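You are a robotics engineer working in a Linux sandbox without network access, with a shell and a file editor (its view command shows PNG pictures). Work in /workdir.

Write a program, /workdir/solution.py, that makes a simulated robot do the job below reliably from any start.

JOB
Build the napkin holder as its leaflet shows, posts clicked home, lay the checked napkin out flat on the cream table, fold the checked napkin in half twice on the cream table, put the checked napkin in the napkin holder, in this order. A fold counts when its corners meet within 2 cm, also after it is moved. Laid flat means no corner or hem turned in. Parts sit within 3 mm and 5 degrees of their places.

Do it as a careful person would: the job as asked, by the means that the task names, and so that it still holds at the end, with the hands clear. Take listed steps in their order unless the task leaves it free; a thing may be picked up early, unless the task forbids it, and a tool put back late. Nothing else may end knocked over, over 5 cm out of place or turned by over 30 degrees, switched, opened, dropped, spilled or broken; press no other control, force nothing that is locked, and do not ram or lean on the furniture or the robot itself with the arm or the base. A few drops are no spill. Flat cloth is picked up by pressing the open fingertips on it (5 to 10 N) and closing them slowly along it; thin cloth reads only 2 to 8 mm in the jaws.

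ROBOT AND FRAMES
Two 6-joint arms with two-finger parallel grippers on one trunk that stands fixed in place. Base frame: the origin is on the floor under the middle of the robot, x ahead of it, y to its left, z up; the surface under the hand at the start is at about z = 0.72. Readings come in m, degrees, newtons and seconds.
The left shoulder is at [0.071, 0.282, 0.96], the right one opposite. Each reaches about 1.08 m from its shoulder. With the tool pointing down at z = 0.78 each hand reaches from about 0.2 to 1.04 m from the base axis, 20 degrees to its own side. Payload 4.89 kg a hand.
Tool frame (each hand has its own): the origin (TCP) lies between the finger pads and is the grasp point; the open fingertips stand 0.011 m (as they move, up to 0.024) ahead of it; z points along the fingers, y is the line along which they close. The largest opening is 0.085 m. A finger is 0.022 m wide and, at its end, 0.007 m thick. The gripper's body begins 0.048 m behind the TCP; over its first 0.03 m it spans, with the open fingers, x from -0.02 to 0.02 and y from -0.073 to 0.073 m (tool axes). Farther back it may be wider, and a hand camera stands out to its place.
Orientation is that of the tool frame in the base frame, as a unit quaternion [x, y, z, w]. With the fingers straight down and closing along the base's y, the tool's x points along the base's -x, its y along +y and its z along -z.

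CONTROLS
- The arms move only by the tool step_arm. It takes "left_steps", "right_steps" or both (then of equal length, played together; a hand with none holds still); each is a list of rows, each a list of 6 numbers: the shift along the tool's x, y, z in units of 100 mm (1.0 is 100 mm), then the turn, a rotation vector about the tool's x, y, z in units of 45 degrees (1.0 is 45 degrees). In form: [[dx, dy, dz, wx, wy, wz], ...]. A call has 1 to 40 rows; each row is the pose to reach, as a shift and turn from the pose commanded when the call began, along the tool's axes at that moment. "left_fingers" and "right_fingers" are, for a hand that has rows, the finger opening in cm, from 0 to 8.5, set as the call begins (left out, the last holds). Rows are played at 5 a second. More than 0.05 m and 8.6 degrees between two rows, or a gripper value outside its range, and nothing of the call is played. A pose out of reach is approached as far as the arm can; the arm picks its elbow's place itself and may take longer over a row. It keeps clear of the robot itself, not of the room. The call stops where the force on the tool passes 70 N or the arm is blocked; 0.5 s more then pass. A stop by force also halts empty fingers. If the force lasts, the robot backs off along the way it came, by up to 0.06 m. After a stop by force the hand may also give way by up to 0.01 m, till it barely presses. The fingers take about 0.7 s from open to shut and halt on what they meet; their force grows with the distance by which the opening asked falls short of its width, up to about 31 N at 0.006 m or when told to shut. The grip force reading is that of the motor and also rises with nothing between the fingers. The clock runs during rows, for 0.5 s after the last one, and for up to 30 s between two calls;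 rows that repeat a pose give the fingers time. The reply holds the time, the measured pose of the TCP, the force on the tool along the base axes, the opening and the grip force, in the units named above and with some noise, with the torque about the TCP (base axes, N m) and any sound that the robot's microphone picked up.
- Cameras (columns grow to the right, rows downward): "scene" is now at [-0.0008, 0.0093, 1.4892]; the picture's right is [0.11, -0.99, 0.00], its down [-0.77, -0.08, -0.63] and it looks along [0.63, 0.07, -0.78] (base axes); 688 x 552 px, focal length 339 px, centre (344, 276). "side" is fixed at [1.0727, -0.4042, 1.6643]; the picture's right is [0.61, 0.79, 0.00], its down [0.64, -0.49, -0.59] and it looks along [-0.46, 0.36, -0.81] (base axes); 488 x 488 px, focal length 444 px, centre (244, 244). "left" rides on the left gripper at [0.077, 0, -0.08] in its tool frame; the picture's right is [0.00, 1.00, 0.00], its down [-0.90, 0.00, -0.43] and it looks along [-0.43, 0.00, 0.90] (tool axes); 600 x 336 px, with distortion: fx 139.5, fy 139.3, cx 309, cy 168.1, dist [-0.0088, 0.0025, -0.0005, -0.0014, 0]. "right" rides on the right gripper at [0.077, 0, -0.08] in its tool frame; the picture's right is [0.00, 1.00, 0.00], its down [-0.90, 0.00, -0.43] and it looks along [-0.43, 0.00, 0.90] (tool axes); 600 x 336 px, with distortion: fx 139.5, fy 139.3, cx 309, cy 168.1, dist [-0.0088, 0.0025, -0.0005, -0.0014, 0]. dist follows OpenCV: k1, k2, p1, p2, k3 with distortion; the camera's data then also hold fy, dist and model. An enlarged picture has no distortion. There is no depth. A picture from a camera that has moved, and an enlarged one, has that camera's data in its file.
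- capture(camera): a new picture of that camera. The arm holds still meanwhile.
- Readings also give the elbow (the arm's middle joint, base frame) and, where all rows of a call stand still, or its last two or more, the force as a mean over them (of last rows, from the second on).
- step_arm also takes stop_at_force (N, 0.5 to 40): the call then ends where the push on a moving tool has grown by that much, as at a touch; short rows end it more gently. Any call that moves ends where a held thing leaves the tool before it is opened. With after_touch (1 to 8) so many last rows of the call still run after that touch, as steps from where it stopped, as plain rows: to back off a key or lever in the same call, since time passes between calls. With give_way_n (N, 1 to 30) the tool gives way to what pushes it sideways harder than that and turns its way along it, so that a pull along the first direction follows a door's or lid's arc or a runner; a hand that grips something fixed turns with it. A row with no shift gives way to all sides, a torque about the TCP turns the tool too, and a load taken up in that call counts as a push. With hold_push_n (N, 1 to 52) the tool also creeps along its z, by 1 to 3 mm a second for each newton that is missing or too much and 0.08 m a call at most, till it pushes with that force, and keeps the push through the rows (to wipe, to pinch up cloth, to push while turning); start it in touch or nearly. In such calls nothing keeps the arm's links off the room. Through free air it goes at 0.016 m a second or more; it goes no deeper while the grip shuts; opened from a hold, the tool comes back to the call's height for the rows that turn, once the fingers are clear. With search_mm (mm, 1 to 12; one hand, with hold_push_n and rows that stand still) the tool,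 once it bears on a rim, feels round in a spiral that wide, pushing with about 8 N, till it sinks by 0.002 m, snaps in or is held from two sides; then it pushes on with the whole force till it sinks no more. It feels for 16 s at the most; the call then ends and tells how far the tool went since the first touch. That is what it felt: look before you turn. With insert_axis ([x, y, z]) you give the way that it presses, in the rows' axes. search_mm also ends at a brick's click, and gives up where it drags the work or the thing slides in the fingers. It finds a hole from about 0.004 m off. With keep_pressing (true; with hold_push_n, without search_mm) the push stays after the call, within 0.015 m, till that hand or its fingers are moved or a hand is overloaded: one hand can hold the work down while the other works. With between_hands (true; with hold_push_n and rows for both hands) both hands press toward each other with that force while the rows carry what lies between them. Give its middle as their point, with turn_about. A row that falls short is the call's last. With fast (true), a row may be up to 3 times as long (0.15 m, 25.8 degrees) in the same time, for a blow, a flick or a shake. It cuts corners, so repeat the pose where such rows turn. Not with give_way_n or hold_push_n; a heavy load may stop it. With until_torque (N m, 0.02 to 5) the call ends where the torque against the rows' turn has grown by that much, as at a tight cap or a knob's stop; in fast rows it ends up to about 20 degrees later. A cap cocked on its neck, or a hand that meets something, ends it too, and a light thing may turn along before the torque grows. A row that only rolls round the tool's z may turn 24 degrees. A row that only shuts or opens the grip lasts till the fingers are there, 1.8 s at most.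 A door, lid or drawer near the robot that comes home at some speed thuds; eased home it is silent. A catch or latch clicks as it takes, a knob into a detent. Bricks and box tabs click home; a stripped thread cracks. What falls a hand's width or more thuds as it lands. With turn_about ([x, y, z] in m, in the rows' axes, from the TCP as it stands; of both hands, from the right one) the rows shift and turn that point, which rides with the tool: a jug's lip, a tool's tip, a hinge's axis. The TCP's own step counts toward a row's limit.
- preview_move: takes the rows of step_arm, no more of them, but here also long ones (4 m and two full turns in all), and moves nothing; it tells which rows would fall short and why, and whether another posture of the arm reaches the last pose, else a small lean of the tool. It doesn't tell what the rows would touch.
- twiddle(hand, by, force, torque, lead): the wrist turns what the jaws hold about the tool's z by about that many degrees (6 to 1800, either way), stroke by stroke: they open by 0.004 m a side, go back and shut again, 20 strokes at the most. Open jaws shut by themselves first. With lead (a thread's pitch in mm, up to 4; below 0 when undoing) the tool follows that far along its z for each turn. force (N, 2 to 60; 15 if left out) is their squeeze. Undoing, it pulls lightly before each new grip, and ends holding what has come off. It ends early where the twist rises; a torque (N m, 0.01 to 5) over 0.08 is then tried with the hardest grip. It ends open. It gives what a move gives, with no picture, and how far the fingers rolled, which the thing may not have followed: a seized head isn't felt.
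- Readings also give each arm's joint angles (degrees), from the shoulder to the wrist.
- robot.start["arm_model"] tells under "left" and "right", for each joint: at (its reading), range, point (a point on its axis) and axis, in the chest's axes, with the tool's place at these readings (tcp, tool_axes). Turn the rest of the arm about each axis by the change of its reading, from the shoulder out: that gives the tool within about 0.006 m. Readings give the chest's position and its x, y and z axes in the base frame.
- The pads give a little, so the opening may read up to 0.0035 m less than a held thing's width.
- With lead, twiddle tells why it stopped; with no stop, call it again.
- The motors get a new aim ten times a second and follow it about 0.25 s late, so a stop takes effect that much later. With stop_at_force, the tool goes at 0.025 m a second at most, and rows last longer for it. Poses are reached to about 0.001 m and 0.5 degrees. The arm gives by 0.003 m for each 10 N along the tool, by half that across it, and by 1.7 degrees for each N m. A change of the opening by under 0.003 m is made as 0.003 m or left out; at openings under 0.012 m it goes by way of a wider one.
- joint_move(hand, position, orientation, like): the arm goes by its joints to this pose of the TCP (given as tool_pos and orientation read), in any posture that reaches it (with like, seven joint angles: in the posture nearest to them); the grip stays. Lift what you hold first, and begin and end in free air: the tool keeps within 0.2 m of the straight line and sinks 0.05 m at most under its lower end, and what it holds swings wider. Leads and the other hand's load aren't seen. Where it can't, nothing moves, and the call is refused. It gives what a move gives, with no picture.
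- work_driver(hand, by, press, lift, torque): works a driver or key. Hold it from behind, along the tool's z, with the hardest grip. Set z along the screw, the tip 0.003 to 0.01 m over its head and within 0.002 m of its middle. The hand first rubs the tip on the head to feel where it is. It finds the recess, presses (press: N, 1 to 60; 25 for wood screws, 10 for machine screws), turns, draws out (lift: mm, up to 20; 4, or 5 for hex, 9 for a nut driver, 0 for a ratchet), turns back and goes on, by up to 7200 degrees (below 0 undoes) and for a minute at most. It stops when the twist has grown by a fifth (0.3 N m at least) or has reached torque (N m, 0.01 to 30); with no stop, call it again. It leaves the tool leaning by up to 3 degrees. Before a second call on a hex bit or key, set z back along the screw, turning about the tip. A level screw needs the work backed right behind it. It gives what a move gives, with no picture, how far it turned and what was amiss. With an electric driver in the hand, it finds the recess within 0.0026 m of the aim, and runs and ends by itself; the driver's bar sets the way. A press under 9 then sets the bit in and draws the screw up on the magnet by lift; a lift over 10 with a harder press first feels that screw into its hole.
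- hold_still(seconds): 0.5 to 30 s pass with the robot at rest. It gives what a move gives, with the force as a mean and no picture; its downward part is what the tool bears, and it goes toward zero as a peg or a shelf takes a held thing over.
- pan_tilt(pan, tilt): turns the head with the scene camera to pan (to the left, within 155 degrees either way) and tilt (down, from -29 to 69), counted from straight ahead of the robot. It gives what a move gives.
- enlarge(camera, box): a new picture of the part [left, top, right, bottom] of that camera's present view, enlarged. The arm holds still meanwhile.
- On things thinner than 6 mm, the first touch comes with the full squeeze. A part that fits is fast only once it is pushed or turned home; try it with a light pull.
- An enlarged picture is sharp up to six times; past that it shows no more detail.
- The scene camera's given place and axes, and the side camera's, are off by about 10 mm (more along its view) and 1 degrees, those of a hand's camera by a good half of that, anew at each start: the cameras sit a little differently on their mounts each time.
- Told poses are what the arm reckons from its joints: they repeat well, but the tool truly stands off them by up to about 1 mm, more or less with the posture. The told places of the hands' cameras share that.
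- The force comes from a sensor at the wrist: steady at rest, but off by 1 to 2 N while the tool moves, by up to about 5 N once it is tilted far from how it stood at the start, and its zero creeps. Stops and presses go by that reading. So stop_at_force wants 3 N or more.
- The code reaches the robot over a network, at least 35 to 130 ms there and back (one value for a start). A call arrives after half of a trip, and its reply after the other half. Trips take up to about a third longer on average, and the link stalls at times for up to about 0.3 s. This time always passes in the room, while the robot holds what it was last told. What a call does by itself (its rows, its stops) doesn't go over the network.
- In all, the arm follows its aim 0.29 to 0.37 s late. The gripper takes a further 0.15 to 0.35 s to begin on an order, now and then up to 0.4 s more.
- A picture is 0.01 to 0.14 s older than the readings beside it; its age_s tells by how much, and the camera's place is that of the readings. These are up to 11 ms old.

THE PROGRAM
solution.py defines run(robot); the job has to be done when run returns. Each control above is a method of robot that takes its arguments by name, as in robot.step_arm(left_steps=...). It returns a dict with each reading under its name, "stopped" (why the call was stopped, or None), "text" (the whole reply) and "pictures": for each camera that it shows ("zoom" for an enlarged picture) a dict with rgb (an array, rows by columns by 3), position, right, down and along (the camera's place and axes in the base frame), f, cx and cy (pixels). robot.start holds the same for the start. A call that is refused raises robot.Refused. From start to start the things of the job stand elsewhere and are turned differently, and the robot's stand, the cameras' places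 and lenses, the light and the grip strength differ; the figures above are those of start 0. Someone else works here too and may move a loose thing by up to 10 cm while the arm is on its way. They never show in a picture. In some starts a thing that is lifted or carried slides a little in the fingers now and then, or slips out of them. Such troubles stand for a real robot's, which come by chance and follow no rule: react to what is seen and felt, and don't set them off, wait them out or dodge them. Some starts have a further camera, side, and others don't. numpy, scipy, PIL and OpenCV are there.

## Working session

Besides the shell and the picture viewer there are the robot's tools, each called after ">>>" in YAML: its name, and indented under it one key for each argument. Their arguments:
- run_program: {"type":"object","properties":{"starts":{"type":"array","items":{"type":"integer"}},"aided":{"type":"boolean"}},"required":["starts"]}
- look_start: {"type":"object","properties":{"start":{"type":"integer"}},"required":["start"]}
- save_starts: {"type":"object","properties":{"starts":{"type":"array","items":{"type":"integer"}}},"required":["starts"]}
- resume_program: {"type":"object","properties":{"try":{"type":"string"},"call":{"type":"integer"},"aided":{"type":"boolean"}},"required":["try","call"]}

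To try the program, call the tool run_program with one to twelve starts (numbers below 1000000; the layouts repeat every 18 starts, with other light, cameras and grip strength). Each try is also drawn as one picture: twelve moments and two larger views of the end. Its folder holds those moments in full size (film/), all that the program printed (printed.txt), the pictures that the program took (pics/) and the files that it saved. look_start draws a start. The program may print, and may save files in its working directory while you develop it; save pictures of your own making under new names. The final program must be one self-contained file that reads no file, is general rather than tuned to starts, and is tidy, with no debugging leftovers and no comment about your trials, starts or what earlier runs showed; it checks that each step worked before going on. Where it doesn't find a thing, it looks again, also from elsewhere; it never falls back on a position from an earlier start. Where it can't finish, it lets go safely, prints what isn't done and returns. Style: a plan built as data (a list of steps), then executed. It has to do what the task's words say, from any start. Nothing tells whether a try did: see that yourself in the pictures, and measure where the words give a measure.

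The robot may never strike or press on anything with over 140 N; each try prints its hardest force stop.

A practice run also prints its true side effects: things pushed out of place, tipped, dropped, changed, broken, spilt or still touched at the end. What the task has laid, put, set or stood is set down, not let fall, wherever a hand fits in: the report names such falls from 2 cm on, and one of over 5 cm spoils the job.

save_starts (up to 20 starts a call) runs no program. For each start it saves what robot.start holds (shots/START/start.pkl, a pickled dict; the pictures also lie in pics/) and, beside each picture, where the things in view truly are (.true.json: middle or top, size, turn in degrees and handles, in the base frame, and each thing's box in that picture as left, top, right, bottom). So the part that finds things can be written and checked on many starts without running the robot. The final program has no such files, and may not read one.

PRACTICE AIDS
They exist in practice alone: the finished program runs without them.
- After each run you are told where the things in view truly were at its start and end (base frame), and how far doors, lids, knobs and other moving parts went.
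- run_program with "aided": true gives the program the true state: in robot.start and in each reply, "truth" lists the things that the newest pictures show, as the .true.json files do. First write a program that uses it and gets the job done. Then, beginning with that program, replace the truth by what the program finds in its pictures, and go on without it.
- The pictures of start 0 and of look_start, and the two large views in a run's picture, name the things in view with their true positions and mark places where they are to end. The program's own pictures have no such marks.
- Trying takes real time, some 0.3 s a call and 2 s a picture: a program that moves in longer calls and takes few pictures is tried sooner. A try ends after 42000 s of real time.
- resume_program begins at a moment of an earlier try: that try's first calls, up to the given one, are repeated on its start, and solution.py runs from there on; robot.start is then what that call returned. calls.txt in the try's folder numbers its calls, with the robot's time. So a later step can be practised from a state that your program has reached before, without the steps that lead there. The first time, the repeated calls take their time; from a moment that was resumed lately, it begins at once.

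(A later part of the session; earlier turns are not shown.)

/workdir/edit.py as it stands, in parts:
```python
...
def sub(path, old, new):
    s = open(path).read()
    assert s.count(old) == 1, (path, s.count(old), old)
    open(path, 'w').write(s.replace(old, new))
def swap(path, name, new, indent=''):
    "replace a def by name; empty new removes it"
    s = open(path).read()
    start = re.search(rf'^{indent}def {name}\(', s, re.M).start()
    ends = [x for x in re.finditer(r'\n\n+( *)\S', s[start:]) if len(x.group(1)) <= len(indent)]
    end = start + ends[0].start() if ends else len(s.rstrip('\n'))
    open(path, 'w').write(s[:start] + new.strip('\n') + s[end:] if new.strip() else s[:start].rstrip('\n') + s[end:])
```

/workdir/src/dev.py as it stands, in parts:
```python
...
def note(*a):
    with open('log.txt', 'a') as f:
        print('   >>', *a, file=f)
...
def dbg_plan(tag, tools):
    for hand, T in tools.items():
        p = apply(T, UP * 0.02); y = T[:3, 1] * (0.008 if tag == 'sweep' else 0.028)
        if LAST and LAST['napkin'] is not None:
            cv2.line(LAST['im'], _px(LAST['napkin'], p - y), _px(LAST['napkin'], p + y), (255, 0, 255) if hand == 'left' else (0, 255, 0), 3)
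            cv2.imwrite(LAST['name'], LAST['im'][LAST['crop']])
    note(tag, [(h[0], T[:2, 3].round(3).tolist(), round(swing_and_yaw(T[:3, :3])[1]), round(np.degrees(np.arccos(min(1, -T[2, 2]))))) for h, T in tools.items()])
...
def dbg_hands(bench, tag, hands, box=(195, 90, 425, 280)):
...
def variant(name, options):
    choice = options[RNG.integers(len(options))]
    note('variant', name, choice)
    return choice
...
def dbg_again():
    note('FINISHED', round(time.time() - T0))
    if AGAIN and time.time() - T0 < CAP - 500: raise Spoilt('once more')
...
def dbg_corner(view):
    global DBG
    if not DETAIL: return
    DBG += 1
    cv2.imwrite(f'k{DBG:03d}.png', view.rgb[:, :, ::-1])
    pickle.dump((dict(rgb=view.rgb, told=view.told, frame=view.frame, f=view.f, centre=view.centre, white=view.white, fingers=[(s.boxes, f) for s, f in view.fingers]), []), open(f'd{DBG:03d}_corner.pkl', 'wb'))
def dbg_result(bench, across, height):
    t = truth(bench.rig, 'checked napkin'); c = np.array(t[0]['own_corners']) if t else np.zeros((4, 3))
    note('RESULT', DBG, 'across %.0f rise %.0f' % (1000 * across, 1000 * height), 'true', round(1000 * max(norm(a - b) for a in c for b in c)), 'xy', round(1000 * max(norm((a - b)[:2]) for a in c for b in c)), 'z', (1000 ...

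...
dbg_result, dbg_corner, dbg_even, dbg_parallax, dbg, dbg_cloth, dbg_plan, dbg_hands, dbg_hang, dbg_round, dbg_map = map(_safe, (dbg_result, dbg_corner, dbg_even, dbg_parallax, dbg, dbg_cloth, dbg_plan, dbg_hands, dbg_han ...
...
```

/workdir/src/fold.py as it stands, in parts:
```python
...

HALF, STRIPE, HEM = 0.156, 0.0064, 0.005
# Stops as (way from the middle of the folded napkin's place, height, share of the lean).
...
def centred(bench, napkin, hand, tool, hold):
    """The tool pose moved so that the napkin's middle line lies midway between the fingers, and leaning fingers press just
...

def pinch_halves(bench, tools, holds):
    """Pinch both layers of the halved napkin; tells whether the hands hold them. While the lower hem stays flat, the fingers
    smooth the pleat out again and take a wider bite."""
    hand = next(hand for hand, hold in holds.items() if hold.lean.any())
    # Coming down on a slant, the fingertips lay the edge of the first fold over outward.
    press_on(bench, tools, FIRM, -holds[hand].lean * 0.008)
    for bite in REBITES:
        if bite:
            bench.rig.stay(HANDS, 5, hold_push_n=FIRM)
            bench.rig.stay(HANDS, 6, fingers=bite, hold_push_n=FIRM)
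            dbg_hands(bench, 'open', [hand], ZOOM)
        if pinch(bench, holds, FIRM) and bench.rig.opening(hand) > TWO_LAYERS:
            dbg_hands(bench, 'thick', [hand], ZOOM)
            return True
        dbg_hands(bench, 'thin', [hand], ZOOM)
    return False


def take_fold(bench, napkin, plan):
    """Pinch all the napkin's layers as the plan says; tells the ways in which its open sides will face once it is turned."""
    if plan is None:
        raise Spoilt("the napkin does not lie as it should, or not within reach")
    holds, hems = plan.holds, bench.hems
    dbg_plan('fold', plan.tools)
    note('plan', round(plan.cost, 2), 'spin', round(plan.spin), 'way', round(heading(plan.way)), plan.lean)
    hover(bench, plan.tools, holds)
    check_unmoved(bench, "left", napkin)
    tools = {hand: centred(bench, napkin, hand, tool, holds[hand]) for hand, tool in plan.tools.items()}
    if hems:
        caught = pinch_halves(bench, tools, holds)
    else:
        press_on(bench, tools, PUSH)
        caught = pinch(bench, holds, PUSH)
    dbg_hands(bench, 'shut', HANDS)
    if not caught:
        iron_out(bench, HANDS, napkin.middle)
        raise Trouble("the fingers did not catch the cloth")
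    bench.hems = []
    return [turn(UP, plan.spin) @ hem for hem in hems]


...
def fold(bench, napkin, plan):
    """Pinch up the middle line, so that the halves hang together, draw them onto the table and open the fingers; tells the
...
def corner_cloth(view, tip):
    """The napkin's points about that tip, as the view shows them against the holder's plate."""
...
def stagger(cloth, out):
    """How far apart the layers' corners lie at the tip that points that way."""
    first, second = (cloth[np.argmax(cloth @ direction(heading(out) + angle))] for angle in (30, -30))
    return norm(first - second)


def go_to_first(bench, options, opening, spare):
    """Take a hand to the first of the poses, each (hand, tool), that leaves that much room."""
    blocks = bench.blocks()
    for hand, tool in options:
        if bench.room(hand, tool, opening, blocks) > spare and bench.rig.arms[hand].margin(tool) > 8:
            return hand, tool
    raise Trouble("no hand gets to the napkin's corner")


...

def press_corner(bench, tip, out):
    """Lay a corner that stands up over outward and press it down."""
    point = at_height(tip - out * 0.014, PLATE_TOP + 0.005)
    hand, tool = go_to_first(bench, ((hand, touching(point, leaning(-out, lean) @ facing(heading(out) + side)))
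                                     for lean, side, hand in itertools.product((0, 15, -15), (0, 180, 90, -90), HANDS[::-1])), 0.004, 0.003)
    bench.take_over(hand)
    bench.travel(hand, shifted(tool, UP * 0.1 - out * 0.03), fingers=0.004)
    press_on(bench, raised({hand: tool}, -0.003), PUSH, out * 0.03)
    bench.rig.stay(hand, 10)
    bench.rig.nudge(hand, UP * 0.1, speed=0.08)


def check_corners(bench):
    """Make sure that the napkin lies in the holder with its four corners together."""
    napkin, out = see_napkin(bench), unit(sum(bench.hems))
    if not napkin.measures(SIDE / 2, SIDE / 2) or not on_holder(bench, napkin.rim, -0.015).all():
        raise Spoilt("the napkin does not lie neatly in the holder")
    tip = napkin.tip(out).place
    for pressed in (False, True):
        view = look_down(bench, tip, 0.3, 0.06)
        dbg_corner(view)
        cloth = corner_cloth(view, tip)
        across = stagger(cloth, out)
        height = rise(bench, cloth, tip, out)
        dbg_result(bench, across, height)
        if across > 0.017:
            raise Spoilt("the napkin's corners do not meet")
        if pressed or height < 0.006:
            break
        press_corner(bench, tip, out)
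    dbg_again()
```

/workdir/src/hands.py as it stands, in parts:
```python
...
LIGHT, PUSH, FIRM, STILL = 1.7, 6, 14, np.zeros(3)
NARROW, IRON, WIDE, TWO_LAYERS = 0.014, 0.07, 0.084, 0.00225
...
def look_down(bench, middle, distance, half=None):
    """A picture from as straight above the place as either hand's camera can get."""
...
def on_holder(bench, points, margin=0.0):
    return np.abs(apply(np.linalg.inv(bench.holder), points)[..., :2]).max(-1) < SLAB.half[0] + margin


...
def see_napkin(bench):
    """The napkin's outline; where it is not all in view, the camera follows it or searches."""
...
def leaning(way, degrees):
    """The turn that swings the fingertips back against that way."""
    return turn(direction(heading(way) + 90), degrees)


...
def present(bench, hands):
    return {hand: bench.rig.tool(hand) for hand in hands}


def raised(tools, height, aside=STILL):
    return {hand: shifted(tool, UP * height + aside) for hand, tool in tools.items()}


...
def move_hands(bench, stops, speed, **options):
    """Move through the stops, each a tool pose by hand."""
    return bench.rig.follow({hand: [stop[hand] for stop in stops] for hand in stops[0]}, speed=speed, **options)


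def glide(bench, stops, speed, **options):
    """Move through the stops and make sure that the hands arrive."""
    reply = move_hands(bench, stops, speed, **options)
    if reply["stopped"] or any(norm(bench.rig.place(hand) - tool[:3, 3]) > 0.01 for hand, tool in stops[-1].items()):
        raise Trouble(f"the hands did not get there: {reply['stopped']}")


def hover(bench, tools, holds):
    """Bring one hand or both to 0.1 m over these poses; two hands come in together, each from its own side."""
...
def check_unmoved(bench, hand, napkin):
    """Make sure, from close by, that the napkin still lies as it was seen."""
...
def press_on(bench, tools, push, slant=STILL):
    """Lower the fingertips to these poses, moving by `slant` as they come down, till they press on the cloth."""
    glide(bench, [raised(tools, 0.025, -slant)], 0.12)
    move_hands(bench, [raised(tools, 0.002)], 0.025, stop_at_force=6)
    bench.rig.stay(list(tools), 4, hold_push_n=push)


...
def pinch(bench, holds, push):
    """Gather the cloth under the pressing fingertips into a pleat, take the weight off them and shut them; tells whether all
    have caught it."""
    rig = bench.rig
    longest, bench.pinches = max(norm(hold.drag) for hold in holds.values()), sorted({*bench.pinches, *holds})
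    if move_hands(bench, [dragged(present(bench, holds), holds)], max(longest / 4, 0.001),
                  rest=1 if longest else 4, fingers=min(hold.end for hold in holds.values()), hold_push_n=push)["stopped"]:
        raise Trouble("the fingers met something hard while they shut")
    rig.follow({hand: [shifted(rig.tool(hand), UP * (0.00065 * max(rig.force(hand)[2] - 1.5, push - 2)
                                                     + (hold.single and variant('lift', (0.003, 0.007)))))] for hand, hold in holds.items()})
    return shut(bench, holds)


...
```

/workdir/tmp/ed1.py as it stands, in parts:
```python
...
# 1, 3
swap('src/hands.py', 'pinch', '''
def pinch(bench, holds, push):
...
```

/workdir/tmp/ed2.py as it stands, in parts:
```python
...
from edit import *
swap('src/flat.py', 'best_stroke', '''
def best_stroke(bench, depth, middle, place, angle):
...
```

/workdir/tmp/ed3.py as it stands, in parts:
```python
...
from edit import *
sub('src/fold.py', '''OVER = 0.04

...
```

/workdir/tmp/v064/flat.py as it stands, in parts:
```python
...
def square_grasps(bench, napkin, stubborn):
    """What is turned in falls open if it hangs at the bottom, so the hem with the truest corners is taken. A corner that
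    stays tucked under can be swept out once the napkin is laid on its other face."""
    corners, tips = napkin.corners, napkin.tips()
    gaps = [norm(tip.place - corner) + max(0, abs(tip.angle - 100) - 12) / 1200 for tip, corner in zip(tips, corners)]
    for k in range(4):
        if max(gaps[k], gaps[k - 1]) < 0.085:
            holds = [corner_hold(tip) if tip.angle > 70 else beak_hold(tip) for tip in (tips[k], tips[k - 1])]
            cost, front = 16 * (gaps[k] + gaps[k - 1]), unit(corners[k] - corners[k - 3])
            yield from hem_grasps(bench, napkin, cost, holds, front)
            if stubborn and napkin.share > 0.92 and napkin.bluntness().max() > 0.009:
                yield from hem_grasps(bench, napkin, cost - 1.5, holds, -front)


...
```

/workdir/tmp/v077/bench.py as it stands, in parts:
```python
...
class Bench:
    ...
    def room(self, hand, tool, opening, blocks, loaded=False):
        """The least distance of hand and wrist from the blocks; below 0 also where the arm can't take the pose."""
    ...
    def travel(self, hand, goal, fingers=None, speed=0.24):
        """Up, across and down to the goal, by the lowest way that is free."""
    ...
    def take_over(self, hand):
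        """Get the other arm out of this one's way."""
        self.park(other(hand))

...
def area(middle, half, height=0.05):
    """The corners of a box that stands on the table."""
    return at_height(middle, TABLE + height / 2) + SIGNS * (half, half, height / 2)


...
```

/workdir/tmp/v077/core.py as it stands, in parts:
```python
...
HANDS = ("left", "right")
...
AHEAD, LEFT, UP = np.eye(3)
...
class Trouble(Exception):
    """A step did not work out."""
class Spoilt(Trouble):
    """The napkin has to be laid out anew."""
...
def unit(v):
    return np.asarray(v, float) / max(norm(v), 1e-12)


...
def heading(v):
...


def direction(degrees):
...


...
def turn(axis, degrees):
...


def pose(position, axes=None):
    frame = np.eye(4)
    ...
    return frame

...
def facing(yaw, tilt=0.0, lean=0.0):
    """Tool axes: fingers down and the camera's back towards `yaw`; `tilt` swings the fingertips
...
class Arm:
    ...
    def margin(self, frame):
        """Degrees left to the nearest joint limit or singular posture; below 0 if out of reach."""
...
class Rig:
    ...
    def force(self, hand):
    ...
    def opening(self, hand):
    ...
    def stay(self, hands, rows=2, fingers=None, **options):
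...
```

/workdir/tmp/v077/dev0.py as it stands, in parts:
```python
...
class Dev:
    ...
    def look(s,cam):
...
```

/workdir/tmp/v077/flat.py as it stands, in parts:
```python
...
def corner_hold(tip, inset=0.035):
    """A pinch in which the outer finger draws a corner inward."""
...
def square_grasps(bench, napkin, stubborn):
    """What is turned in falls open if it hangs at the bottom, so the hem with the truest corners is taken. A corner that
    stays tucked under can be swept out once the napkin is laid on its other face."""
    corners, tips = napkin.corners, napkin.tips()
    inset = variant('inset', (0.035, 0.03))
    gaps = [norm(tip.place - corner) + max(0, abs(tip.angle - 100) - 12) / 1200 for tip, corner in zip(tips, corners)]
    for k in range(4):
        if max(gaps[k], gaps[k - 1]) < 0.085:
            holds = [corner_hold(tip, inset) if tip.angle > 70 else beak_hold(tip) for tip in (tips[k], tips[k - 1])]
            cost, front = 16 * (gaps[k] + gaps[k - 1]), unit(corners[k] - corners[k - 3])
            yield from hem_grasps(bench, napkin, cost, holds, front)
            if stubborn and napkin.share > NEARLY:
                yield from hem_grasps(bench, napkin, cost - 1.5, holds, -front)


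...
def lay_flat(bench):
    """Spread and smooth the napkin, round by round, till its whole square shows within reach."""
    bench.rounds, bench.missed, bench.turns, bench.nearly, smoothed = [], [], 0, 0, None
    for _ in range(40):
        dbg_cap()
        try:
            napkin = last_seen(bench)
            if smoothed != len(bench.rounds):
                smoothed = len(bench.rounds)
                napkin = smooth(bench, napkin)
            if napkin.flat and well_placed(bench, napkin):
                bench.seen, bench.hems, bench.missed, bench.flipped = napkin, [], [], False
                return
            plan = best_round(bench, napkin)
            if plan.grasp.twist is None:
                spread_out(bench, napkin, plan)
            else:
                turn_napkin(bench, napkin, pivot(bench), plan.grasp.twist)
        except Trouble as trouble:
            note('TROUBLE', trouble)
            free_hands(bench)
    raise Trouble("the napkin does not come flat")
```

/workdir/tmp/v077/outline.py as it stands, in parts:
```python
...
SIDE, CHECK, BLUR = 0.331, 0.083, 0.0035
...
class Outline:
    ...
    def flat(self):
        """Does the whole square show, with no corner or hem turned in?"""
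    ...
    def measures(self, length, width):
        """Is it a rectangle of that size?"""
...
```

```bash
cd /workdir; python3 - <<'E'
from edit import *
F='src/fold.py'
sub(F,"HALF, STRIPE, HEM = 0.156, 0.0064, 0.005","HALF, STRIPE, HEM, JAMMED = 0.156, 0.0064, 0.009, 0.0045")
swap(F,'pinch_halves','''
def pinch_line(bench, tools, holds):
    """Pinch all the layers at both ends of the line; tells whether the hands hold them. While a layer stays flat or the
    pleat jams, the fingers smooth it out again and take another bite."""
    rig, hem = bench.rig, sum(hold.lean for hold in holds.values())
    push = FIRM if hem.any() else PUSH
    # Coming down on a slant, the fingertips lay the edge of the first fold over outward.
    press_on(bench, tools, push, -hem * 0.008)
    for next_bite in (0.046, 0.048, 0.04, 0.048, 0.06):
        if pinch(bench, holds, push) and all(TWO_LAYERS * hold.lean.any() < rig.opening(hand) < JAMMED for hand, hold in holds.items()):
            return True
        dbg_hands(bench, 'thin', HANDS)
        rig.stay(HANDS, 5, hold_push_n=push)
        rig.stay(HANDS, 6, fingers=next_bite, hold_push_n=push)
        bench.pinches = []
    return False
''')
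swap(F,'take_fold','''
def take_fold(bench, napkin, plan):
    """Pinch all the napkin's layers as the plan says; tells the ways in which its open sides will face once it is turned."""
    if plan is None:
        raise Spoilt("the napkin does not lie as it should, or not within reach")
    holds, hems = plan.holds, bench.hems
    dbg_plan('fold', plan.tools)
    note('plan', round(plan.cost, 2), 'spin', round(plan.spin), 'way', round(heading(plan.way)), plan.lean)
    hover(bench, plan.tools, holds)
    for _ in range(2):
        check_unmoved(bench, "left", napkin)
        if pinch_line(bench, {hand: centred(bench, napkin, hand, tool, holds[hand]) for hand, tool in plan.tools.items()}, holds):
            dbg_hands(bench, 'shut', HANDS)
            bench.hems = []
            return [turn(UP, plan.spin) @ hem for hem in hems]
        move_hands(bench, [raised(present(bench, HANDS), 0.04)], 0.1)
        glide(bench, [raised(plan.tools, 0.1)], 0.12, fingers=holds["left"].bite)
    raise Spoilt("the fingers do not catch all the layers")
''')
swap(F,'go_to_first','')
swap(F,'press_corner','')
swap(F,'rise','''
def slant_view(bench, tip, out):
    """A picture of the tip that points that way, from low over the napkin."""
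    blocks = bench.blocks()
    for lean, angle, hand, side in itertools.product((0, 15, 30), (0, 25, -25, 45, -45), HANDS[::-1], (90, -90)):
        arm, eye = bench.rig.arms[hand], bench.eyes[hand]
        axes = leaning(arm.root - tip, lean) @ facing(heading(out) + angle + side)
        tool = pose(tip - direction(heading(out) + angle) * 0.21 + UP * 0.17 - axes @ eye.mount[:3, 3], axes)
        if bench.room(hand, tool, WIDE, blocks) > 0.012 and arm.margin(tool) > 8:
            bench.take_over(hand)
            bench.travel(hand, tool, fingers=WIDE)
            return eye.look(area(tip, 0.05))
    raise Trouble("no camera gets to the napkin's corner")


def rise(view, cloth, tip, out):
    """How far a corner stands up at the tip: in the slant view it seems to reach out farther than the cloth seen from above."""
    dbg_corner(view)
    return ((corner_cloth(view, tip) @ out).max() - (cloth @ out).max()) * (view.place - tip)[2] / ((tip - view.place) @ out)
''')
swap(F,'check_corners','''
def check_corners(bench):
    """Make sure that the napkin lies in the holder with its four corners together."""
    napkin, out = see_napkin(bench), unit(sum(bench.hems))
    if not napkin.measures(SIDE / 2, SIDE / 2) or not on_holder(bench, napkin.rim, -0.015).all():
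        raise Spoilt("the napkin does not lie neatly in the holder")
    tip = napkin.tip(out).place
    view = look_down(bench, tip, 0.3, 0.06)
    dbg_corner(view)
    cloth = corner_cloth(view, tip)
    across, height = stagger(cloth, out), rise(slant_view(bench, tip, out), cloth, tip, out)
    dbg_result(bench, across, height)
    if np.hypot(across, height) > 0.014:
        raise Spoilt("the napkin's corners do not meet")
    dbg_again()
''')
sub('src/hands.py','''UP * (0.00065 * max(rig.force(hand)[2] - 1.5, push - 2)
                                                     + (hold.single and variant('lift', (0.003, 0.007)))))] for hand, hold in holds.items()})''',
'''UP * (0.00065 * max(rig.force(hand)[2] - 1.5, push - 2) + 0.005 * hold.single))]
                for hand, hold in holds.items()})''')
sub('src/flat.py',"    inset = variant('inset', (0.035, 0.03))\n","")
sub('src/flat.py',"corner_hold(tip, inset) if tip.angle","corner_hold(tip) if tip.angle")
sub('src/flat.py',"            note('TROUBLE', trouble)\n","            print(f\"spreading the napkin: {trouble}\")\n            note('TROUBLE', trouble)\n")
E
python3 rs.py 077 v | tail -60; cat src/build.py
```

```text
44 c:34 c:46 c:36 c! c! c! c:35 c:43 t:48>46/0 bd:84 dd:96>99/9
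45 c:36 t:50>48/0 db:88>96/21 dd:99 c:44 t:50>48/0 db! c:28 c:36 c:34 c!
46 c:47 t:45>45/0 db! bb! db! bb! db! bb! db:46>47/0 db! bb! db! c:44 t:46>47/0 bd:77>82/72 dd:95>99/11
47 c:35 t:51>51/0 db:98>98/20 dd:98>102/7 c:33 t:46>45/0 db:82>83/72 dd:94>100/9 dd
48 c:36 t:51>54/0 bd:89>92/30 dd:97>100/14 dd:82>80/67 dd:97>100/19 dd:100>101/16 dd:80>79/67 dd:99>101/8
49 c:43 t:48>47/0 db:90>98/14 dd:100>99/12 c:48 t:51>48/0 db! bb:78 t:48>47/0 bd! bb:91>99/11
50 c:44 t:45 bd! bb! bd:78>79/81 dd:99>100/11 c:43 t:39>40/0 t:32 c:27 t:34 db! bb
51 c:34 t:48>47/0 bd~:80>79/79 dd~:100>100/10 dd~:51 t:60>53/0 bd~:71 dd~:88>92/59 dd~:98>102/9
52 c:38 t:55>53/0 db:69>75/89 dd:99>99/7 c:58 t:52>52/0 db:83>77/73 dd~:89 dd:96>98/13
53 c:30 t:42 db~:81 dd~:99>100/8 c:53 t:50>52/0 db~:74 dd~:92>92/34 dd~:94>101/8
54 c:36 c:44 t:48>50/0 db:86>83/67 dd:99>102/10 c:55 t:48>45/0 bd! c:36 c:34 c:30 t
55 c:42 t:50>50/0 db! bb:92>98/49 dd:99>98/12 c:64 t:48>47/0 db! bb! db:93>100/11
('<.8', '', 'dd', '') 4 fail 0 after [88, 89, 92, 100] bestgap [10, 25, 45, 59]
('<.8', '', 'dd', 'scr') 3 fail 0 after [99, 99, 99] bestgap [7, 8, 11]
('<.93', '', 'dd', '') 3 fail 0 after [94, 98, 99] bestgap [8, 8, 9]
('<.93', '', 'dd', 'scr') 7 fail 0 after [94, 95, 96, 96, 97, 97, 99] bestgap [9, 9, 10, 11, 11, 13, 15]
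('good', '', 'dd', 'scr') 8 fail 1 after [80, 82, 98, 99, 99, 100, 100] bestgap [7, 9, 11, 11, 15, 64, 65]
('tri', '', 'bb', 'scr') 10 fail 7 after [78, 91, 92] bestgap [11, 45, 86]
('tri', '', 'bd', '') 4 fail 0 after [71, 74, 80, 81] bestgap [41, 78, 94, 127]
('tri', '', 'bd', 'scr') 26 fail 13 after [46, 69, 77, 78, 82, 83, 84, 86, 88, 89, 90, 93, 98] bestgap [11, 13, 14, 21, 30, 46, 55, 55, 71, 72, 79, 89, 1000]
('tri', '', 'dd', '') 1 fail 0 after [51] bestgap [1000]


# ---------------------------------------------------------------- looking the work over

def locate_plate(bench):
    """Search the table for the plate from high above."""
    bench.take_over("right")
    for y, tilt in ((-0.2, 10), (-0.35, 25), (0.0, 25), (-0.3, -10), (-0.6, 10), (0.1, 0)):
        bench.travel("right", pose(vec(0.5, y, 1.2), facing(0, tilt)), fingers=0.085)
        view = bench.eyes["right"].look()
        view.white = table_white(view)
        holder = find_plate(view)
        if holder is not None:
            known = np.eye(4) if bench.holder is None else bench.holder
            bench.holder = nearest_alike(holder, known, SYMMETRIES[POST])
            return
    raise Trouble("the base does not show")


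def nearest_alike(frame, model, symmetries):
    return max((frame @ symmetry for symmetry in symmetries), key=lambda alike: np.sum(alike[:3, :3] * model[:3, :3]))


def calibrate(bench, hand):
    """Work out how the hand's camera really sits, from several views of the plate."""
    eye, views, middle = bench.eyes[hand], [], bench.holder[:3, 3]
    out, eye.white = heading(middle - bench.rig.arms[hand].root), None
    for yaw, distance in ((80, 0.36), (0, 0.42), (-80, 0.36), (0, 0.27)):
        if bench.viewpoint(hand, middle, distance, out + yaw) is not None:
            views.append(bench.view(hand, area(middle, 0.17, 0.02), distance, out + yaw))
    if len(views) < 3:
        raise Trouble(f"the {hand} camera can't get near the base")

    def fit(guess):
        values, share = fit_edges(views, PLATE, lambda v: (slid(guess, v[6:]), jolted(np.eye(4), v)),
                                  [0.005] * 3 + [0.7] * 3 + [0.01, 0.01, 2],
                                  (0.02, 0.016, 0.012, 0.008, 0.005, 0.003, 0.002, 0.001, 0.001))
        note('calib', hand, len(views), values * 1000, share)
        return jolted(np.eye(4), values), slid(guess, values[6:]), share

    trim, holder, share = best_around(fit, bench.holder, 0.018)
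    if share < 0.65:
        raise Trouble(f"the {hand} camera's views of the base disagree")
    eye.trim, bench.holder = trim, holder


def get_bearings(bench):
    rig = bench.rig
    rig.follow({hand: [shifted(rig.tool(hand), UP * max(0, 1.1 - rig.place(hand)[2]))] for hand in HANDS})
    locate_plate(bench)
    bench.back = bench.holder[0, 3] + SLAB.half[0] + 0.02
    for hand in HANDS:
        calibrate(bench, hand)
    bench.view("right", area(bench.holder[:3, 3] + vec(-0.08, 0.05, 0), 0.01), 0.55)
    view = bench.eyes["right"].look()
    bench.table = find_table(view, bench.holder)
    plan = Plan(bench.holder[:3, 3], 0.7, 0.005, TABLE + 0.02)
    heap = plan.places(np.argwhere(ndimage.binary_opening(plan.draw(view, colour_maps(view)["napkin"]) > 0.5)))
    heap = heap[inside(bench.table, heap) > 0]
    if len(heap):
        bench.napkin = at_height((heap.min(0) + heap.max(0)) / 2, TABLE)
        bench.heap = block(bench.napkin, np.ptp(heap, axis=0) / 2 + (0, 0, 0.07))
    note('table', bench.table, 'heap', bench.heap and (bench.heap[0][:3, 3], bench.heap[1]))
    take_stock(bench)


def track_holder(bench, views, span=0.006, held=()):
    """Fit the holder anew in views that show enough of it; tells whether it is about where it was thought to be."""
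    whole, others = holder_shape(frozenset(bench.fitted)), [(part.shape, part.frame) for part in bench.loose] + list(held)

    def fit(guess):
        values, share = fit_edges(views, whole, lambda v: (shifted(slid(guess, v), UP * v[3]), None),
                                  (0.005, 0.005, 1.5, 0.0005), np.geomspace(span, 0.001, 5), others)
        return slid(guess, values), share

    holder, share = best_around(fit, bench.holder, span)
    note('holder', (holder - bench.holder)[:2, 3] * 1000, round(heading(holder[:3, 0]), 1), round(share, 2))
    dbg(views[-1], 'holder', (whole, holder), *held)
    if share > 0.5:
        bench.holder = holder
    return share > 0.5


def holder_box(bench):
    return apply(bench.holder, SLAB.corners + SIGNS * (0.02, 0.02, 0.025) + UP * 0.025)


def check_holder(bench, hand=None):
    """Look at the holder from above, and search for it if it has been moved."""
    for _ in range(2):
        view = bench.view(hand or bench.nearer_hand(bench.holder[:3, 3]), holder_box(bench), 0.36)
        if track_holder(bench, [view], 0.02):
            return view
        locate_plate(bench)
    raise Trouble("the holder does not show clearly")


@functools.cache
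def holder_shape(seats):
    boxes = list(PLATE.boxes)
    for seat in seats:
        frame, shape = SEATS[seat], POST if seat[0] == "post" else SLAT
        boxes += list(np.c_[apply(frame, shape.boxes[:, :3]), shape.boxes[:, 3:] @ np.abs(frame[:3, :3]).T])
    return Shape(boxes)


def take_stock(bench):
    """Find the holder and all loose parts anew, from as many places as it takes."""
    bench.loose = []
    check_holder(bench, "right")
    missing = {shape: 4 - list(bench.fitted.values()).count(shape) for shape in (POST, SLAT)}
    looks = [((-0.04, -0.11), 0.5), ((-0.04, -0.3), 0.36), ((-0.1, 0.1), 0.36), ((-0.14, -0.15), 0.3), ((0, 0), 0.3),
             ((0.1, -0.3), 0.3), ((-0.1, -0.5), 0.36), ((-0.05, 0.35), 0.36)]
    for k, (offset, distance) in enumerate(looks):
        middle = bench.holder[:3, 3] + vec(*offset, 0)
        hand = "right" if bench.viewpoint("right", middle, distance) is not None else "left"
        view = bench.view(hand, middle + SIGNS * (0.46 * distance, 0.7 * distance, 0), distance)
        for shape in (SLAT, POST):
            if missing[shape]:
                for frame, share in find_parts(view, shape, bench.supports(middle, 0.8 * distance, 0.004), missing[shape], bench.things()):
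                    if share > 0.55 or k >= 4:
                        bench.loose.append(Part(shape, frame))
                        missing[shape] -= 1
        dbg(view, 'stock', *bench.things())
        if not any(missing.values()):
            break
    bench.back = max([bench.back] + [apply(part.frame, part.shape.corners)[:, 0].max() + 0.02 for part in bench.loose])
    note('stock', k, [(p.place.round(3).tolist()) for p in bench.loose])


# ---------------------------------------------------------------- handling the parts

def gap_between(first, second):
    """Distance and angle between two frames."""
    return norm((first - second)[:3, 3]), np.degrees(Rotation.from_matrix(first[:3, :3].T @ second[:3, :3]).magnitude())


def sight_part(bench, view, part):
    """The part's frame in a close view, if it is about where it was."""
    shape, others = part.shape, bench.things(skip=part)
    found = find_parts(view, shape, bench.supports(part.place, 0.03, 0.002), 1, others)
    found += [fit_flat([view], shape, guess, others=others) for guess in (part.frame, part.frame @ END_FOR_END)]
    frame, share = max(found, key=lambda fit: fit[1])
    note('sight', [round(f[1], 2) for f in found])
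    dbg(view, 'pick', (shape, frame))
    if share < 0.55:
        raise Trouble("the part is no longer where it was")
    return frame


def close_on(bench, hand, grip, tool):
    """Lower the open fingers to that pose and shut them."""
    rig = bench.rig
    rig.move(hand, shifted(tool, UP * 0.04), fingers=grip.width + PLAY, rest=3)
    if rig.move(hand, tool, speed=0.06, stop_at_force=8)["stopped"]:
        rig.nudge(hand, UP * 0.06)
        raise Trouble("the fingers met something on their way to the part")
    rig.stay(hand, fingers=0)
    if not gripping(rig, hand, grip):
        let_go(bench, hand, grip)
        raise Trouble("the fingers did not shut on the part")


def gripping(rig, hand, grip):
    return grip.width - 0.005 < rig.opening(hand) < grip.width + 0.003


def let_go(bench, hand, grip):
    bench.rig.stay(hand, 3, fingers=grip.width + PLAY)
    bench.load = None
    bench.rig.nudge(hand, UP * 0.06, speed=0.12)


def pick(bench, part, hand, grip, tool):
    """Look at the part once more and take it, unless it lies so differently that the grip has to be chosen anew."""
    bench.take_over(hand)
    bench.travel(hand, backed(tool, part.shape), fingers=0.085)
    view = bench.eyes[hand].look(apply(part.frame, part.shape.corners + SIGNS * 0.018))
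    expected = tool @ np.linalg.inv(grip.frame)
    part.frame = nearest_alike(sight_part(bench, view, part), expected, SYMMETRIES[part.shape])
    distance, angle = gap_between(part.frame, expected)
    note('pick', hand, round(distance * 1000, 1), round(angle, 1))
    if distance > 0.008 or angle > 8:
        return False
    close_on(bench, hand, grip, part.frame @ grip.frame)
    bench.load = Load(part, hand, grip, apply(np.linalg.inv(bench.rig.tool(hand)), part.place))
    bench.loose.remove(part)
    bench.rig.nudge(hand, UP * 0.048, speed=0.1)
    check_load(bench)
    return True


def check_load(bench):
    """Make sure that the part is still in the fingers, and measure how it sits there."""
    load, tool = bench.load, bench.rig.tool(bench.load.hand)
    if not gripping(bench.rig, load.hand, load.grip):
        raise Trouble("the part has slipped in or out of the fingers")
    view = bench.eyes[load.hand].look(apply(tool @ load.frame, load.shape.corners + SIGNS * 0.012))

    # A slat is seen along its length, which tells no more than its place across the fingers.
    leeway = (0.003, 0.001, 0.003, 0.3, 2, 0.3) if load.shape is POST else (1e-5, 0.001, 1e-5, 0.01, 0.01, 0.3)

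    def fit(x, z, angle):
        def placed(values):
            return (pose(load.frame[:3, 3] + (x, 0, z) + values[:3], rotation(np.radians(values[3:] + (0, angle, 0))))
                    @ pose((0, 0, 0), load.frame[:3, :3]))
        values, share = fit_edges([view], load.shape, lambda v: (tool @ placed(v), None), leeway,
                                  (0.003, 0.002, 0.001, 0.0006))
        return share, placed(values)

    share, frame = fit(0, 0, 0)
    if share < 0.65 and load.shape is POST:
        shifts = itertools.product((-0.006, 0, 0.006), (-0.003, 0.003, 0.009), (-16, -8, 0, 8, 16))
        share, frame = max([(share + 0.1, frame)] + [fit(*shift) for shift in shifts], key=lambda option: option[0])
    note('held', (frame - load.frame)[:3, 3] * 1000, np.degrees(Rotation.from_matrix(frame[:3, :3] @ load.frame[:3, :3].T).as_rotvec()), round(share, 2))
    dbg(view, 'held', (load.shape, tool @ frame))
    if share > 0.45:
        load.frame = frame
    return tool @ load.frame


def set_down(bench, frame):
    rig, load = bench.rig, bench.load
    bench.travel(load.hand, shifted(load.tool(frame), UP * 0.03), speed=0.14)
    check_load(bench)
    rig.move(load.hand, shifted(load.tool(frame), UP * 0.01), speed=0.1)
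    rig.move(load.hand, shifted(load.tool(frame), -UP * 0.012), speed=0.02, stop_at_force=4)
    let_go(bench, load.hand, load.grip)
    bench.loose.append(Part(load.shape, frame))


def enter_post(bench, seat, seated):
    """Lower the post onto its peg, feeling round for it if need be; tells whether it has sunk in."""
    rig, load, snaps = bench.rig, bench.load, bench.rig.snaps
    rig.move(load.hand, shifted(seated, UP * 0.013), speed=0.05)
    rig.move(load.hand, shifted(seated, -UP * 0.003), speed=0.02, stop_at_force=5)
    note('touch', (rig.tool(load.hand) - seated)[:3, 3] * 1000)
    if rig.place(load.hand)[2] > seated[2, 3] + 0.005:
        rig.stay(load.hand, 5, hold_push_n=12, search_mm=4, insert_axis=(-seated[2, :3]).tolist())
        note('search', (rig.tool(load.hand) - seated)[:3, 3] * 1000)
    rig.nudge(load.hand, -UP * 0.01, speed=0.015, stop_at_force=10)
    if rig.snaps > snaps:
        bench.clicked.add(seat)
    elif check_load(bench)[2, 3] > PLATE_TOP + POST.half[2] + 0.005:
        rig.nudge(load.hand, UP * 0.02, speed=0.06)
        return False
    return True


def enter_slat(bench, seat, seated):
    """Dip one lower corner of the slat into its groove, slide it to the groove's back and side by feel,
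    straighten it and lower it; tells whether it is to stay there."""
    rig, hand, frame = bench.rig, bench.load.hand, bench.holder @ SEATS[seat]
    along, across, corner = frame[:3, 0], frame[:3, 1], SLAT.half * (1, -1, -1)
    lever = apply(np.linalg.inv(seated) @ frame, corner)

    def swung(tool, axis, degrees, shift=0.0):
        pivot = apply(tool, lever)
        return pose(pivot + shift, turn(axis, degrees)) @ shifted(tool, -pivot)

    def feel(shift):
        stopped = rig.nudge(hand, shift, speed=0.008, stop_at_force=4)["stopped"]
        note('feel', bool(stopped), (apply(np.linalg.inv(frame) @ rig.tool(hand), lever) - corner) * 1000)

    ready = swung(swung(seated, along, 12), across, 1.5, UP * 0.04 + 0.0025 * (across - along))
    rig.move(hand, ready, speed=0.05, rest=1)
    rig.move(hand, shifted(ready, -UP * 0.007), speed=0.01, stop_at_force=4)
    feel(along * 0.006)
    rig.move(hand, swung(rig.tool(hand), across, -1.5, -along * 0.0003), speed=0.01)
    feel(-across * 0.007)
    tool = rig.tool(hand)
    rig.move(hand, *[swung(tool, along, -3 * k, (across * 0.0001 - UP * 0.001) * k) for k in range(1, 5)], speed=0.01)
    note('upright', rig.force(hand))
    rig.nudge(hand, -UP * 0.04, speed=0.02, stop_at_force=6)
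    note('down', (apply(np.linalg.inv(frame) @ rig.tool(hand), lever) - corner) * 1000)
    # A slat that resists being drawn out again is wedged in both grooves, and pressing its ends frees it.
    return rig.place(hand)[2] < seated[2, 3] + 0.006 or bool(rig.nudge(hand, UP * 0.05, stop_at_force=7)["stopped"])


def insert(bench, seat, frame):
    """Bring the held part over its seat, look at both once more and put it in."""
    rig, load, hand = bench.rig, bench.load, bench.load.hand
    relative = np.linalg.inv(bench.holder) @ frame
    entry, enter, tries = (0.017, enter_post, 3) if load.shape is POST else (0.05, enter_slat, 1)
    for _ in range(tries):
        bench.travel(hand, shifted(load.tool(bench.holder @ relative), UP * (entry + 0.06)), speed=0.14)
        held = [(load.shape, check_load(bench))]
        views = [bench.eyes[hand].look(holder_box(bench))]
        if not track_holder(bench, views, held=held):
            raise Trouble("the holder is no longer where it was")
        rig.move(hand, shifted(load.tool(bench.holder @ relative), UP * entry), speed=0.1, rest=1)
        held.append((load.shape, check_load(bench)))
        views.append(bench.eyes[hand].look(apply(bench.holder @ SEATS[seat], load.shape.corners + SIGNS * 0.03 - UP * 0.02)))
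        track_holder(bench, views, 0.002, held)
        if enter(bench, seat, load.tool(bench.holder @ relative)):
            bench.fitted[seat] = load.shape
            return let_go(bench, hand, load.grip)
    raise Trouble("the part does not go in")


def press(bench, top, forces, enough):
    """Press on a place with shut fingertips, force by force, till it clicks or is low enough; tells its height."""
    rig, blocks = bench.rig, bench.blocks()
    for tilt, hand in itertools.product((0, 15, 30, 45), sorted(HANDS, key=lambda h: norm(rig.place(h) - top))):
        axes = facing(heading(top - rig.arms[hand].root), tilt)
        tool = pose(top + UP * 0.011 * np.sin(np.radians(tilt)) - axes[:, 2] * TIP, axes)
        if bench.room(hand, shifted(tool, UP * 0.02), 0, blocks) > 0 and rig.arms[hand].margin(shifted(tool, UP * 0.06)) > 8:
            break
    else:
        raise Trouble("no hand reaches the part")
    bench.take_over(hand)
    bench.travel(hand, shifted(tool, UP * 0.035), fingers=0)
    snaps = rig.snaps
    for force in forces:
        rig.move(hand, shifted(tool, -UP * 0.004 * (1 + force / 3)), speed=0.02 if force == 5 else 0.01, stop_at_force=force)
        height = rig.place(hand)[2] - tool[2, 3]
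        note('press', round(height * 1000, 1))
        if rig.snaps > snaps or height < enough:
            break
    rig.nudge(hand, UP * 0.04, speed=0.12)
    return height


def press_home(bench, seat):
    """Press a post till it clicks, or a slat at both ends; the fingertips' height tells whether it is home."""
    if seat in bench.clicked:
        return
    shape, snaps = bench.fitted[seat], bench.rig.snaps
    spots = apply(bench.holder @ SEATS[seat], [(x, 0, shape.half[2]) for x in ((0,) if shape is POST else (0.075, -0.075))])
    if shape is POST:
        heights = [press(bench, spots[0], (5, 25, 35), -0.005)]
    else:
        heights = [press(bench, spot, (5,), 0) for spot in spots]
        for _ in range(4):
            if max(heights) > 0.001:
                high = int(np.argmax(heights))
                heights[high] = press(bench, spots[high], (5, 15, 25), max(0.001, min(heights) - 0.004))
    if min(heights) < -0.005:
        del bench.fitted[seat]
        raise Trouble("the part is not in its seat")
    if shape is POST and bench.rig.snaps > snaps:
        bench.clicked.add(seat)
    elif max(heights) > (0.0007 if shape is POST else 0.002):
        raise Trouble("the part does not go home")


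def pull_holder(bench, seat, shift):
    """Slide the holder by the middle of one of its slats."""
    check_holder(bench)
    frame = bench.holder @ SEATS[seat]
    blocks = bench.fixtures()
    cost, hand, grip, tool, _ = best_leg(*[{key: hold for key, hold in holds(bench, SLAT, place, blocks).items() if key[1].centred}
                                           for place in (frame, shifted(frame, shift))])
    if cost == np.inf:
        raise Trouble("no hand reaches the holder's side")
    bench.take_over(hand)
    bench.travel(hand, shifted(tool, UP * 0.06), fingers=grip.width + PLAY)
    close_on(bench, hand, grip, tool)
    start = bench.rig.place(hand)
    bench.rig.nudge(hand, shift, speed=0.06)
    bench.holder = shifted(bench.holder, at_height(bench.rig.place(hand) - start, 0))
    let_go(bench, hand, grip)
    check_holder(bench)
    press_home(bench, seat)


def free_space(bench, shape, frame, blocks):
    """How far a part in that frame stays from the blocks and from the table's edge."""
    points = apply(frame, shape.hull)
    return room_around(np.insert(points, 3, 0, axis=1), blocks[1:]), inside(bench.table, points).min()


def shoves(bench, part):
    """The pushes, shortest first, that leave the part where a hand can take it, as (hand, tool pose, shift)."""
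    shape, blocks = part.shape, bench.blocks(skip=part)
    room, edge = free_space(bench, shape, part.frame, blocks)
    for distance, angle in itertools.product((0.03, 0.06, 0.09, 0.12, 0.15), (0, 180, 8, -8, 172, -172) if shape is SLAT else range(0, 360, 20)):
        way = direction(heading(part.frame[:3, 0]) + angle)
        track = np.array([free_space(bench, shape, shifted(part.frame, way * s), blocks) for s in np.arange(0.015, distance + 0.01, 0.015)])
        if ((track.min(0) > (min(room, 0) - 0.003, min(edge, 0.02) - 0.01)).all()
                and len(holds(bench, shape, shifted(part.frame, way * distance), blocks)) > 3):
            rear = part.frame[:3, :3] @ (shape.half * np.sign(-way @ part.frame[:3, :3]) * ((1, 0, 0) if shape is SLAT else 1))
            behind = at_height(part.place + (rear if shape is SLAT else way * (rear @ way)) - way * 0.022, TABLE + 0.005)
            for hand, side, tilt in itertools.product(HANDS[::-1], (90, -90, 0, 180), (0, 20, -20)):
                tool = touching(behind, facing(heading(way) + side, tilt))
                if all(bench.room(hand, shifted(tool, shift), 0, blocks) > -0.003
                       for shift in [UP * 0.08, *np.outer(np.arange(0, distance + 0.03, 0.015), way)]):
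                    yield hand, tool, way * distance


def shove(bench, parts):
    """Push one of the parts, which lie too close to other things for a grip, into the open."""
    for part in parts:
        for hand, tool, shift in shoves(bench, part):
            note('shove', hand, part.place, shift)
            bench.take_over(hand)
            bench.travel(hand, shifted(tool, UP * 0.08), fingers=0)
            if not bench.rig.move(hand, tool, speed=0.025, stop_at_force=6)["stopped"]:
                bench.rig.nudge(hand, shift + unit(shift) * 0.015, speed=0.025, stop_at_force=8)
                bench.rig.nudge(hand, -unit(shift) * 0.01)
            bench.rig.nudge(hand, UP * 0.08, speed=0.12)
            return take_stock(bench)
    raise Trouble("no part is in sight that a hand could bring there")


def edge_rests(bench, blocks):
    """Free frames near the holder in which a slat could stand on its edge, the nearest first."""
    holder = bench.holder[:3, 3]
    places = sorted(Plan(holder + LEFT * 0.2, 0.56, 0.03).grid().reshape(-1, 3), key=lambda place: norm(place - holder))
    frames = (resting(SLAT, turn(UP, yaw), place) for place in places if inside(bench.table, place) > 0.04 for yaw in (0, 90))
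    return (frame for frame in frames if min(free_space(bench, SLAT, frame, blocks)) > 0.035)


def hand_overs(bench, part):
    """The ways to take a slat that lies flat by its edges, roll it half way and pass it to the other hand, which takes it
    by its faces, as (the giver's hand and grip, its pick pose and meeting pose, the taker's grip and pose, a rest)."""
    blocks = bench.blocks(skip=part)
    start = holds(bench, SLAT, part.frame, blocks)
    places = [place for place in Plan(vec(0.6, 0, 0), 0.31, 0.1).grid().reshape(-1, 3) if inside(bench.table, place) > 0.12]
    for giver in dict.fromkeys(hand for hand, _ in sorted(start, key=lambda key: start[key][0])):
        taker = other(giver)
        stops = ((frame, holds(bench, SLAT, frame, blocks, [taker])) for frame in edge_rests(bench, blocks))
        rest, end = next(((frame, end) for frame, end in stops if len(end) > 9), (None, {}))
        for height, place in sorted(itertools.product((0.08, 0.15), places), key=lambda spot: 2 * spot[0] + norm(spot[1][:2] - (0.55, 0))):
            frame = pose(place + UP * height, turn(AHEAD, 45 * SIDES[giver]))
            if not end or free_space(bench, SLAT, frame, blocks)[0] < 0.03:
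                continue
            gives, takes = ([(cost + known[key][0], key, tool) for key, (cost, tool) in holds(bench, SLAT, frame, blocks, [hand], 0.75).items()
                             if key in known] for hand, known in ((giver, start), (taker, end)))
            for (_, key, given), (_, (_, grip), taken) in sorted(itertools.product(gives, takes), key=lambda pair: pair[0][0] + pair[1][0]):
                waiting = taken @ pose(-UP * 0.13)
                if (bench.room(taker, waiting, 0.05, blocks) > 0 and bench.room(giver, given @ pose(-UP * 0.13), 0.05, blocks) > 0
                        and min(apart(bench, {giver: given, taker: tool}) for tool in (taken, waiting)) > 0.012):
                    yield key, start[key][1], given, grip, taken, rest


def stand_up(bench, parts):
    """Set one of the slats that have fallen flat on its edge again."""
    rig = bench.rig
    plan = next(((part, *way) for part in parts for way in hand_overs(bench, part)), None)
    if plan is None:
        return shove(bench, parts)
    part, (giver, flat_grip), here, given, grip, taken, rest = plan
    taker = other(giver)
    note('hand over', giver, part.place, given[:3, 3], taken[:3, 3], rest[:3, 3])
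    if not pick(bench, part, giver, flat_grip, here):
        return
    bench.travel(giver, given, speed=0.14)
    place = check_load(bench)[:3, 3]
    bench.travel(taker, taken @ pose(-UP * 0.13), fingers=0.05)
    if not rig.move(taker, taken, speed=0.025, stop_at_force=6)["stopped"]:
        rig.stay(taker, 3, fingers=0)
    passed = gripping(rig, taker, grip)
    if passed:
        bench.load = Load(Part(SLAT, rest), taker, grip, apply(np.linalg.inv(rig.tool(taker)), place))
    free = other(bench.load.hand)
    rig.stay(free, 3, fingers=0.05)
    rig.move(free, rig.tool(free) @ pose(-UP * 0.13), speed=0.12)
    bench.park(free)
    if not passed:
        raise Trouble("the other hand did not get hold of the slat")
    set_down(bench, nearest_alike(rest, holds(bench, SLAT, rest, bench.blocks(), [taker])[taker, grip][1] @ bench.load.frame, SYMMETRIES[SLAT]))


def urgency(bench, part):
    """How soon a slat should be used: close to the plate it gets walled in, in front of it it is in the way."""
    points = apply(np.linalg.inv(bench.holder) @ part.frame, np.linspace(-part.shape.half, part.shape.half, 9) * (1, 0, 0))
    gap = np.abs(points[:, :2]).max(1).min() - SLAB.half[0]
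    return (80 * max(0, 0.055 - gap) + 3 * (np.abs(points[:, 1]).min() < 0.15 and points[:, 0].min() < -0.1)) * (part.shape is SLAT)


def fit_part(bench, seat):
    """Carry a part to the seat, with new grips on the way if need be, and press it home."""
    shape = POST if seat[0] == "post" else SLAT
    check_holder(bench)
    for _ in range(12):
        if seat in bench.fitted:
            return press_home(bench, seat)
        fallen = [part for part in bench.loose if part.shape is shape is SLAT and abs(part.frame[2, 1]) > 0.7]
        if fallen:
            stand_up(bench, fallen)
            continue
        goal = bench.holder @ SEATS[seat]
        ease = min((cost for cost, _ in holds(bench, shape, goal, bench.blocks()).values()), default=np.inf)
        leeway = inside(bench.table, apply(bench.holder, SLAB.corners)).min() - 0.02
        if ease > 1.2 and NEAR_SLAT in bench.fitted and leeway > 0.03:
            pull_holder(bench, NEAR_SLAT, -bench.holder[:3, 0] * min(leeway, 0.15))
            continue
        options = [(route(bench, part, goal), part) for part in bench.loose if part.shape is shape]
        if min((option[0][0] for option in options), default=np.inf) == np.inf:
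            shove(bench, [part for _, part in options])
            continue
        (cost, (_, hand, grip, here, there), last), part = min(options, key=lambda option: option[0][0] - urgency(bench, option[1]))
        note('leg', seat, round(cost, 1), last, hand, [(round(np.degrees(np.arccos(-T[2, 2]))), round(swing_and_yaw(T[:3, :3])[1])) for T in (here, there)])
        if pick(bench, part, hand, grip, here):
            frame = there @ np.linalg.inv(grip.frame)
            insert(bench, seat, frame) if last else set_down(bench, frame)
    raise Trouble("the part does not get there")


def put_back(bench):
    """Free the hand: a part that it still holds goes back to where it was taken."""
    load = bench.load
    if load is not None and bench.rig.opening(load.hand) > 0.005:
        bench.travel(load.hand, shifted(load.tool(load.origin), UP * 0.04), speed=0.15)
        bench.rig.nudge(load.hand, -UP * 0.06, speed=0.02, stop_at_force=4)
        let_go(bench, load.hand, load.grip)
    bench.load = None


def sort_out_parts(bench):
    put_back(bench)
    take_stock(bench)
```

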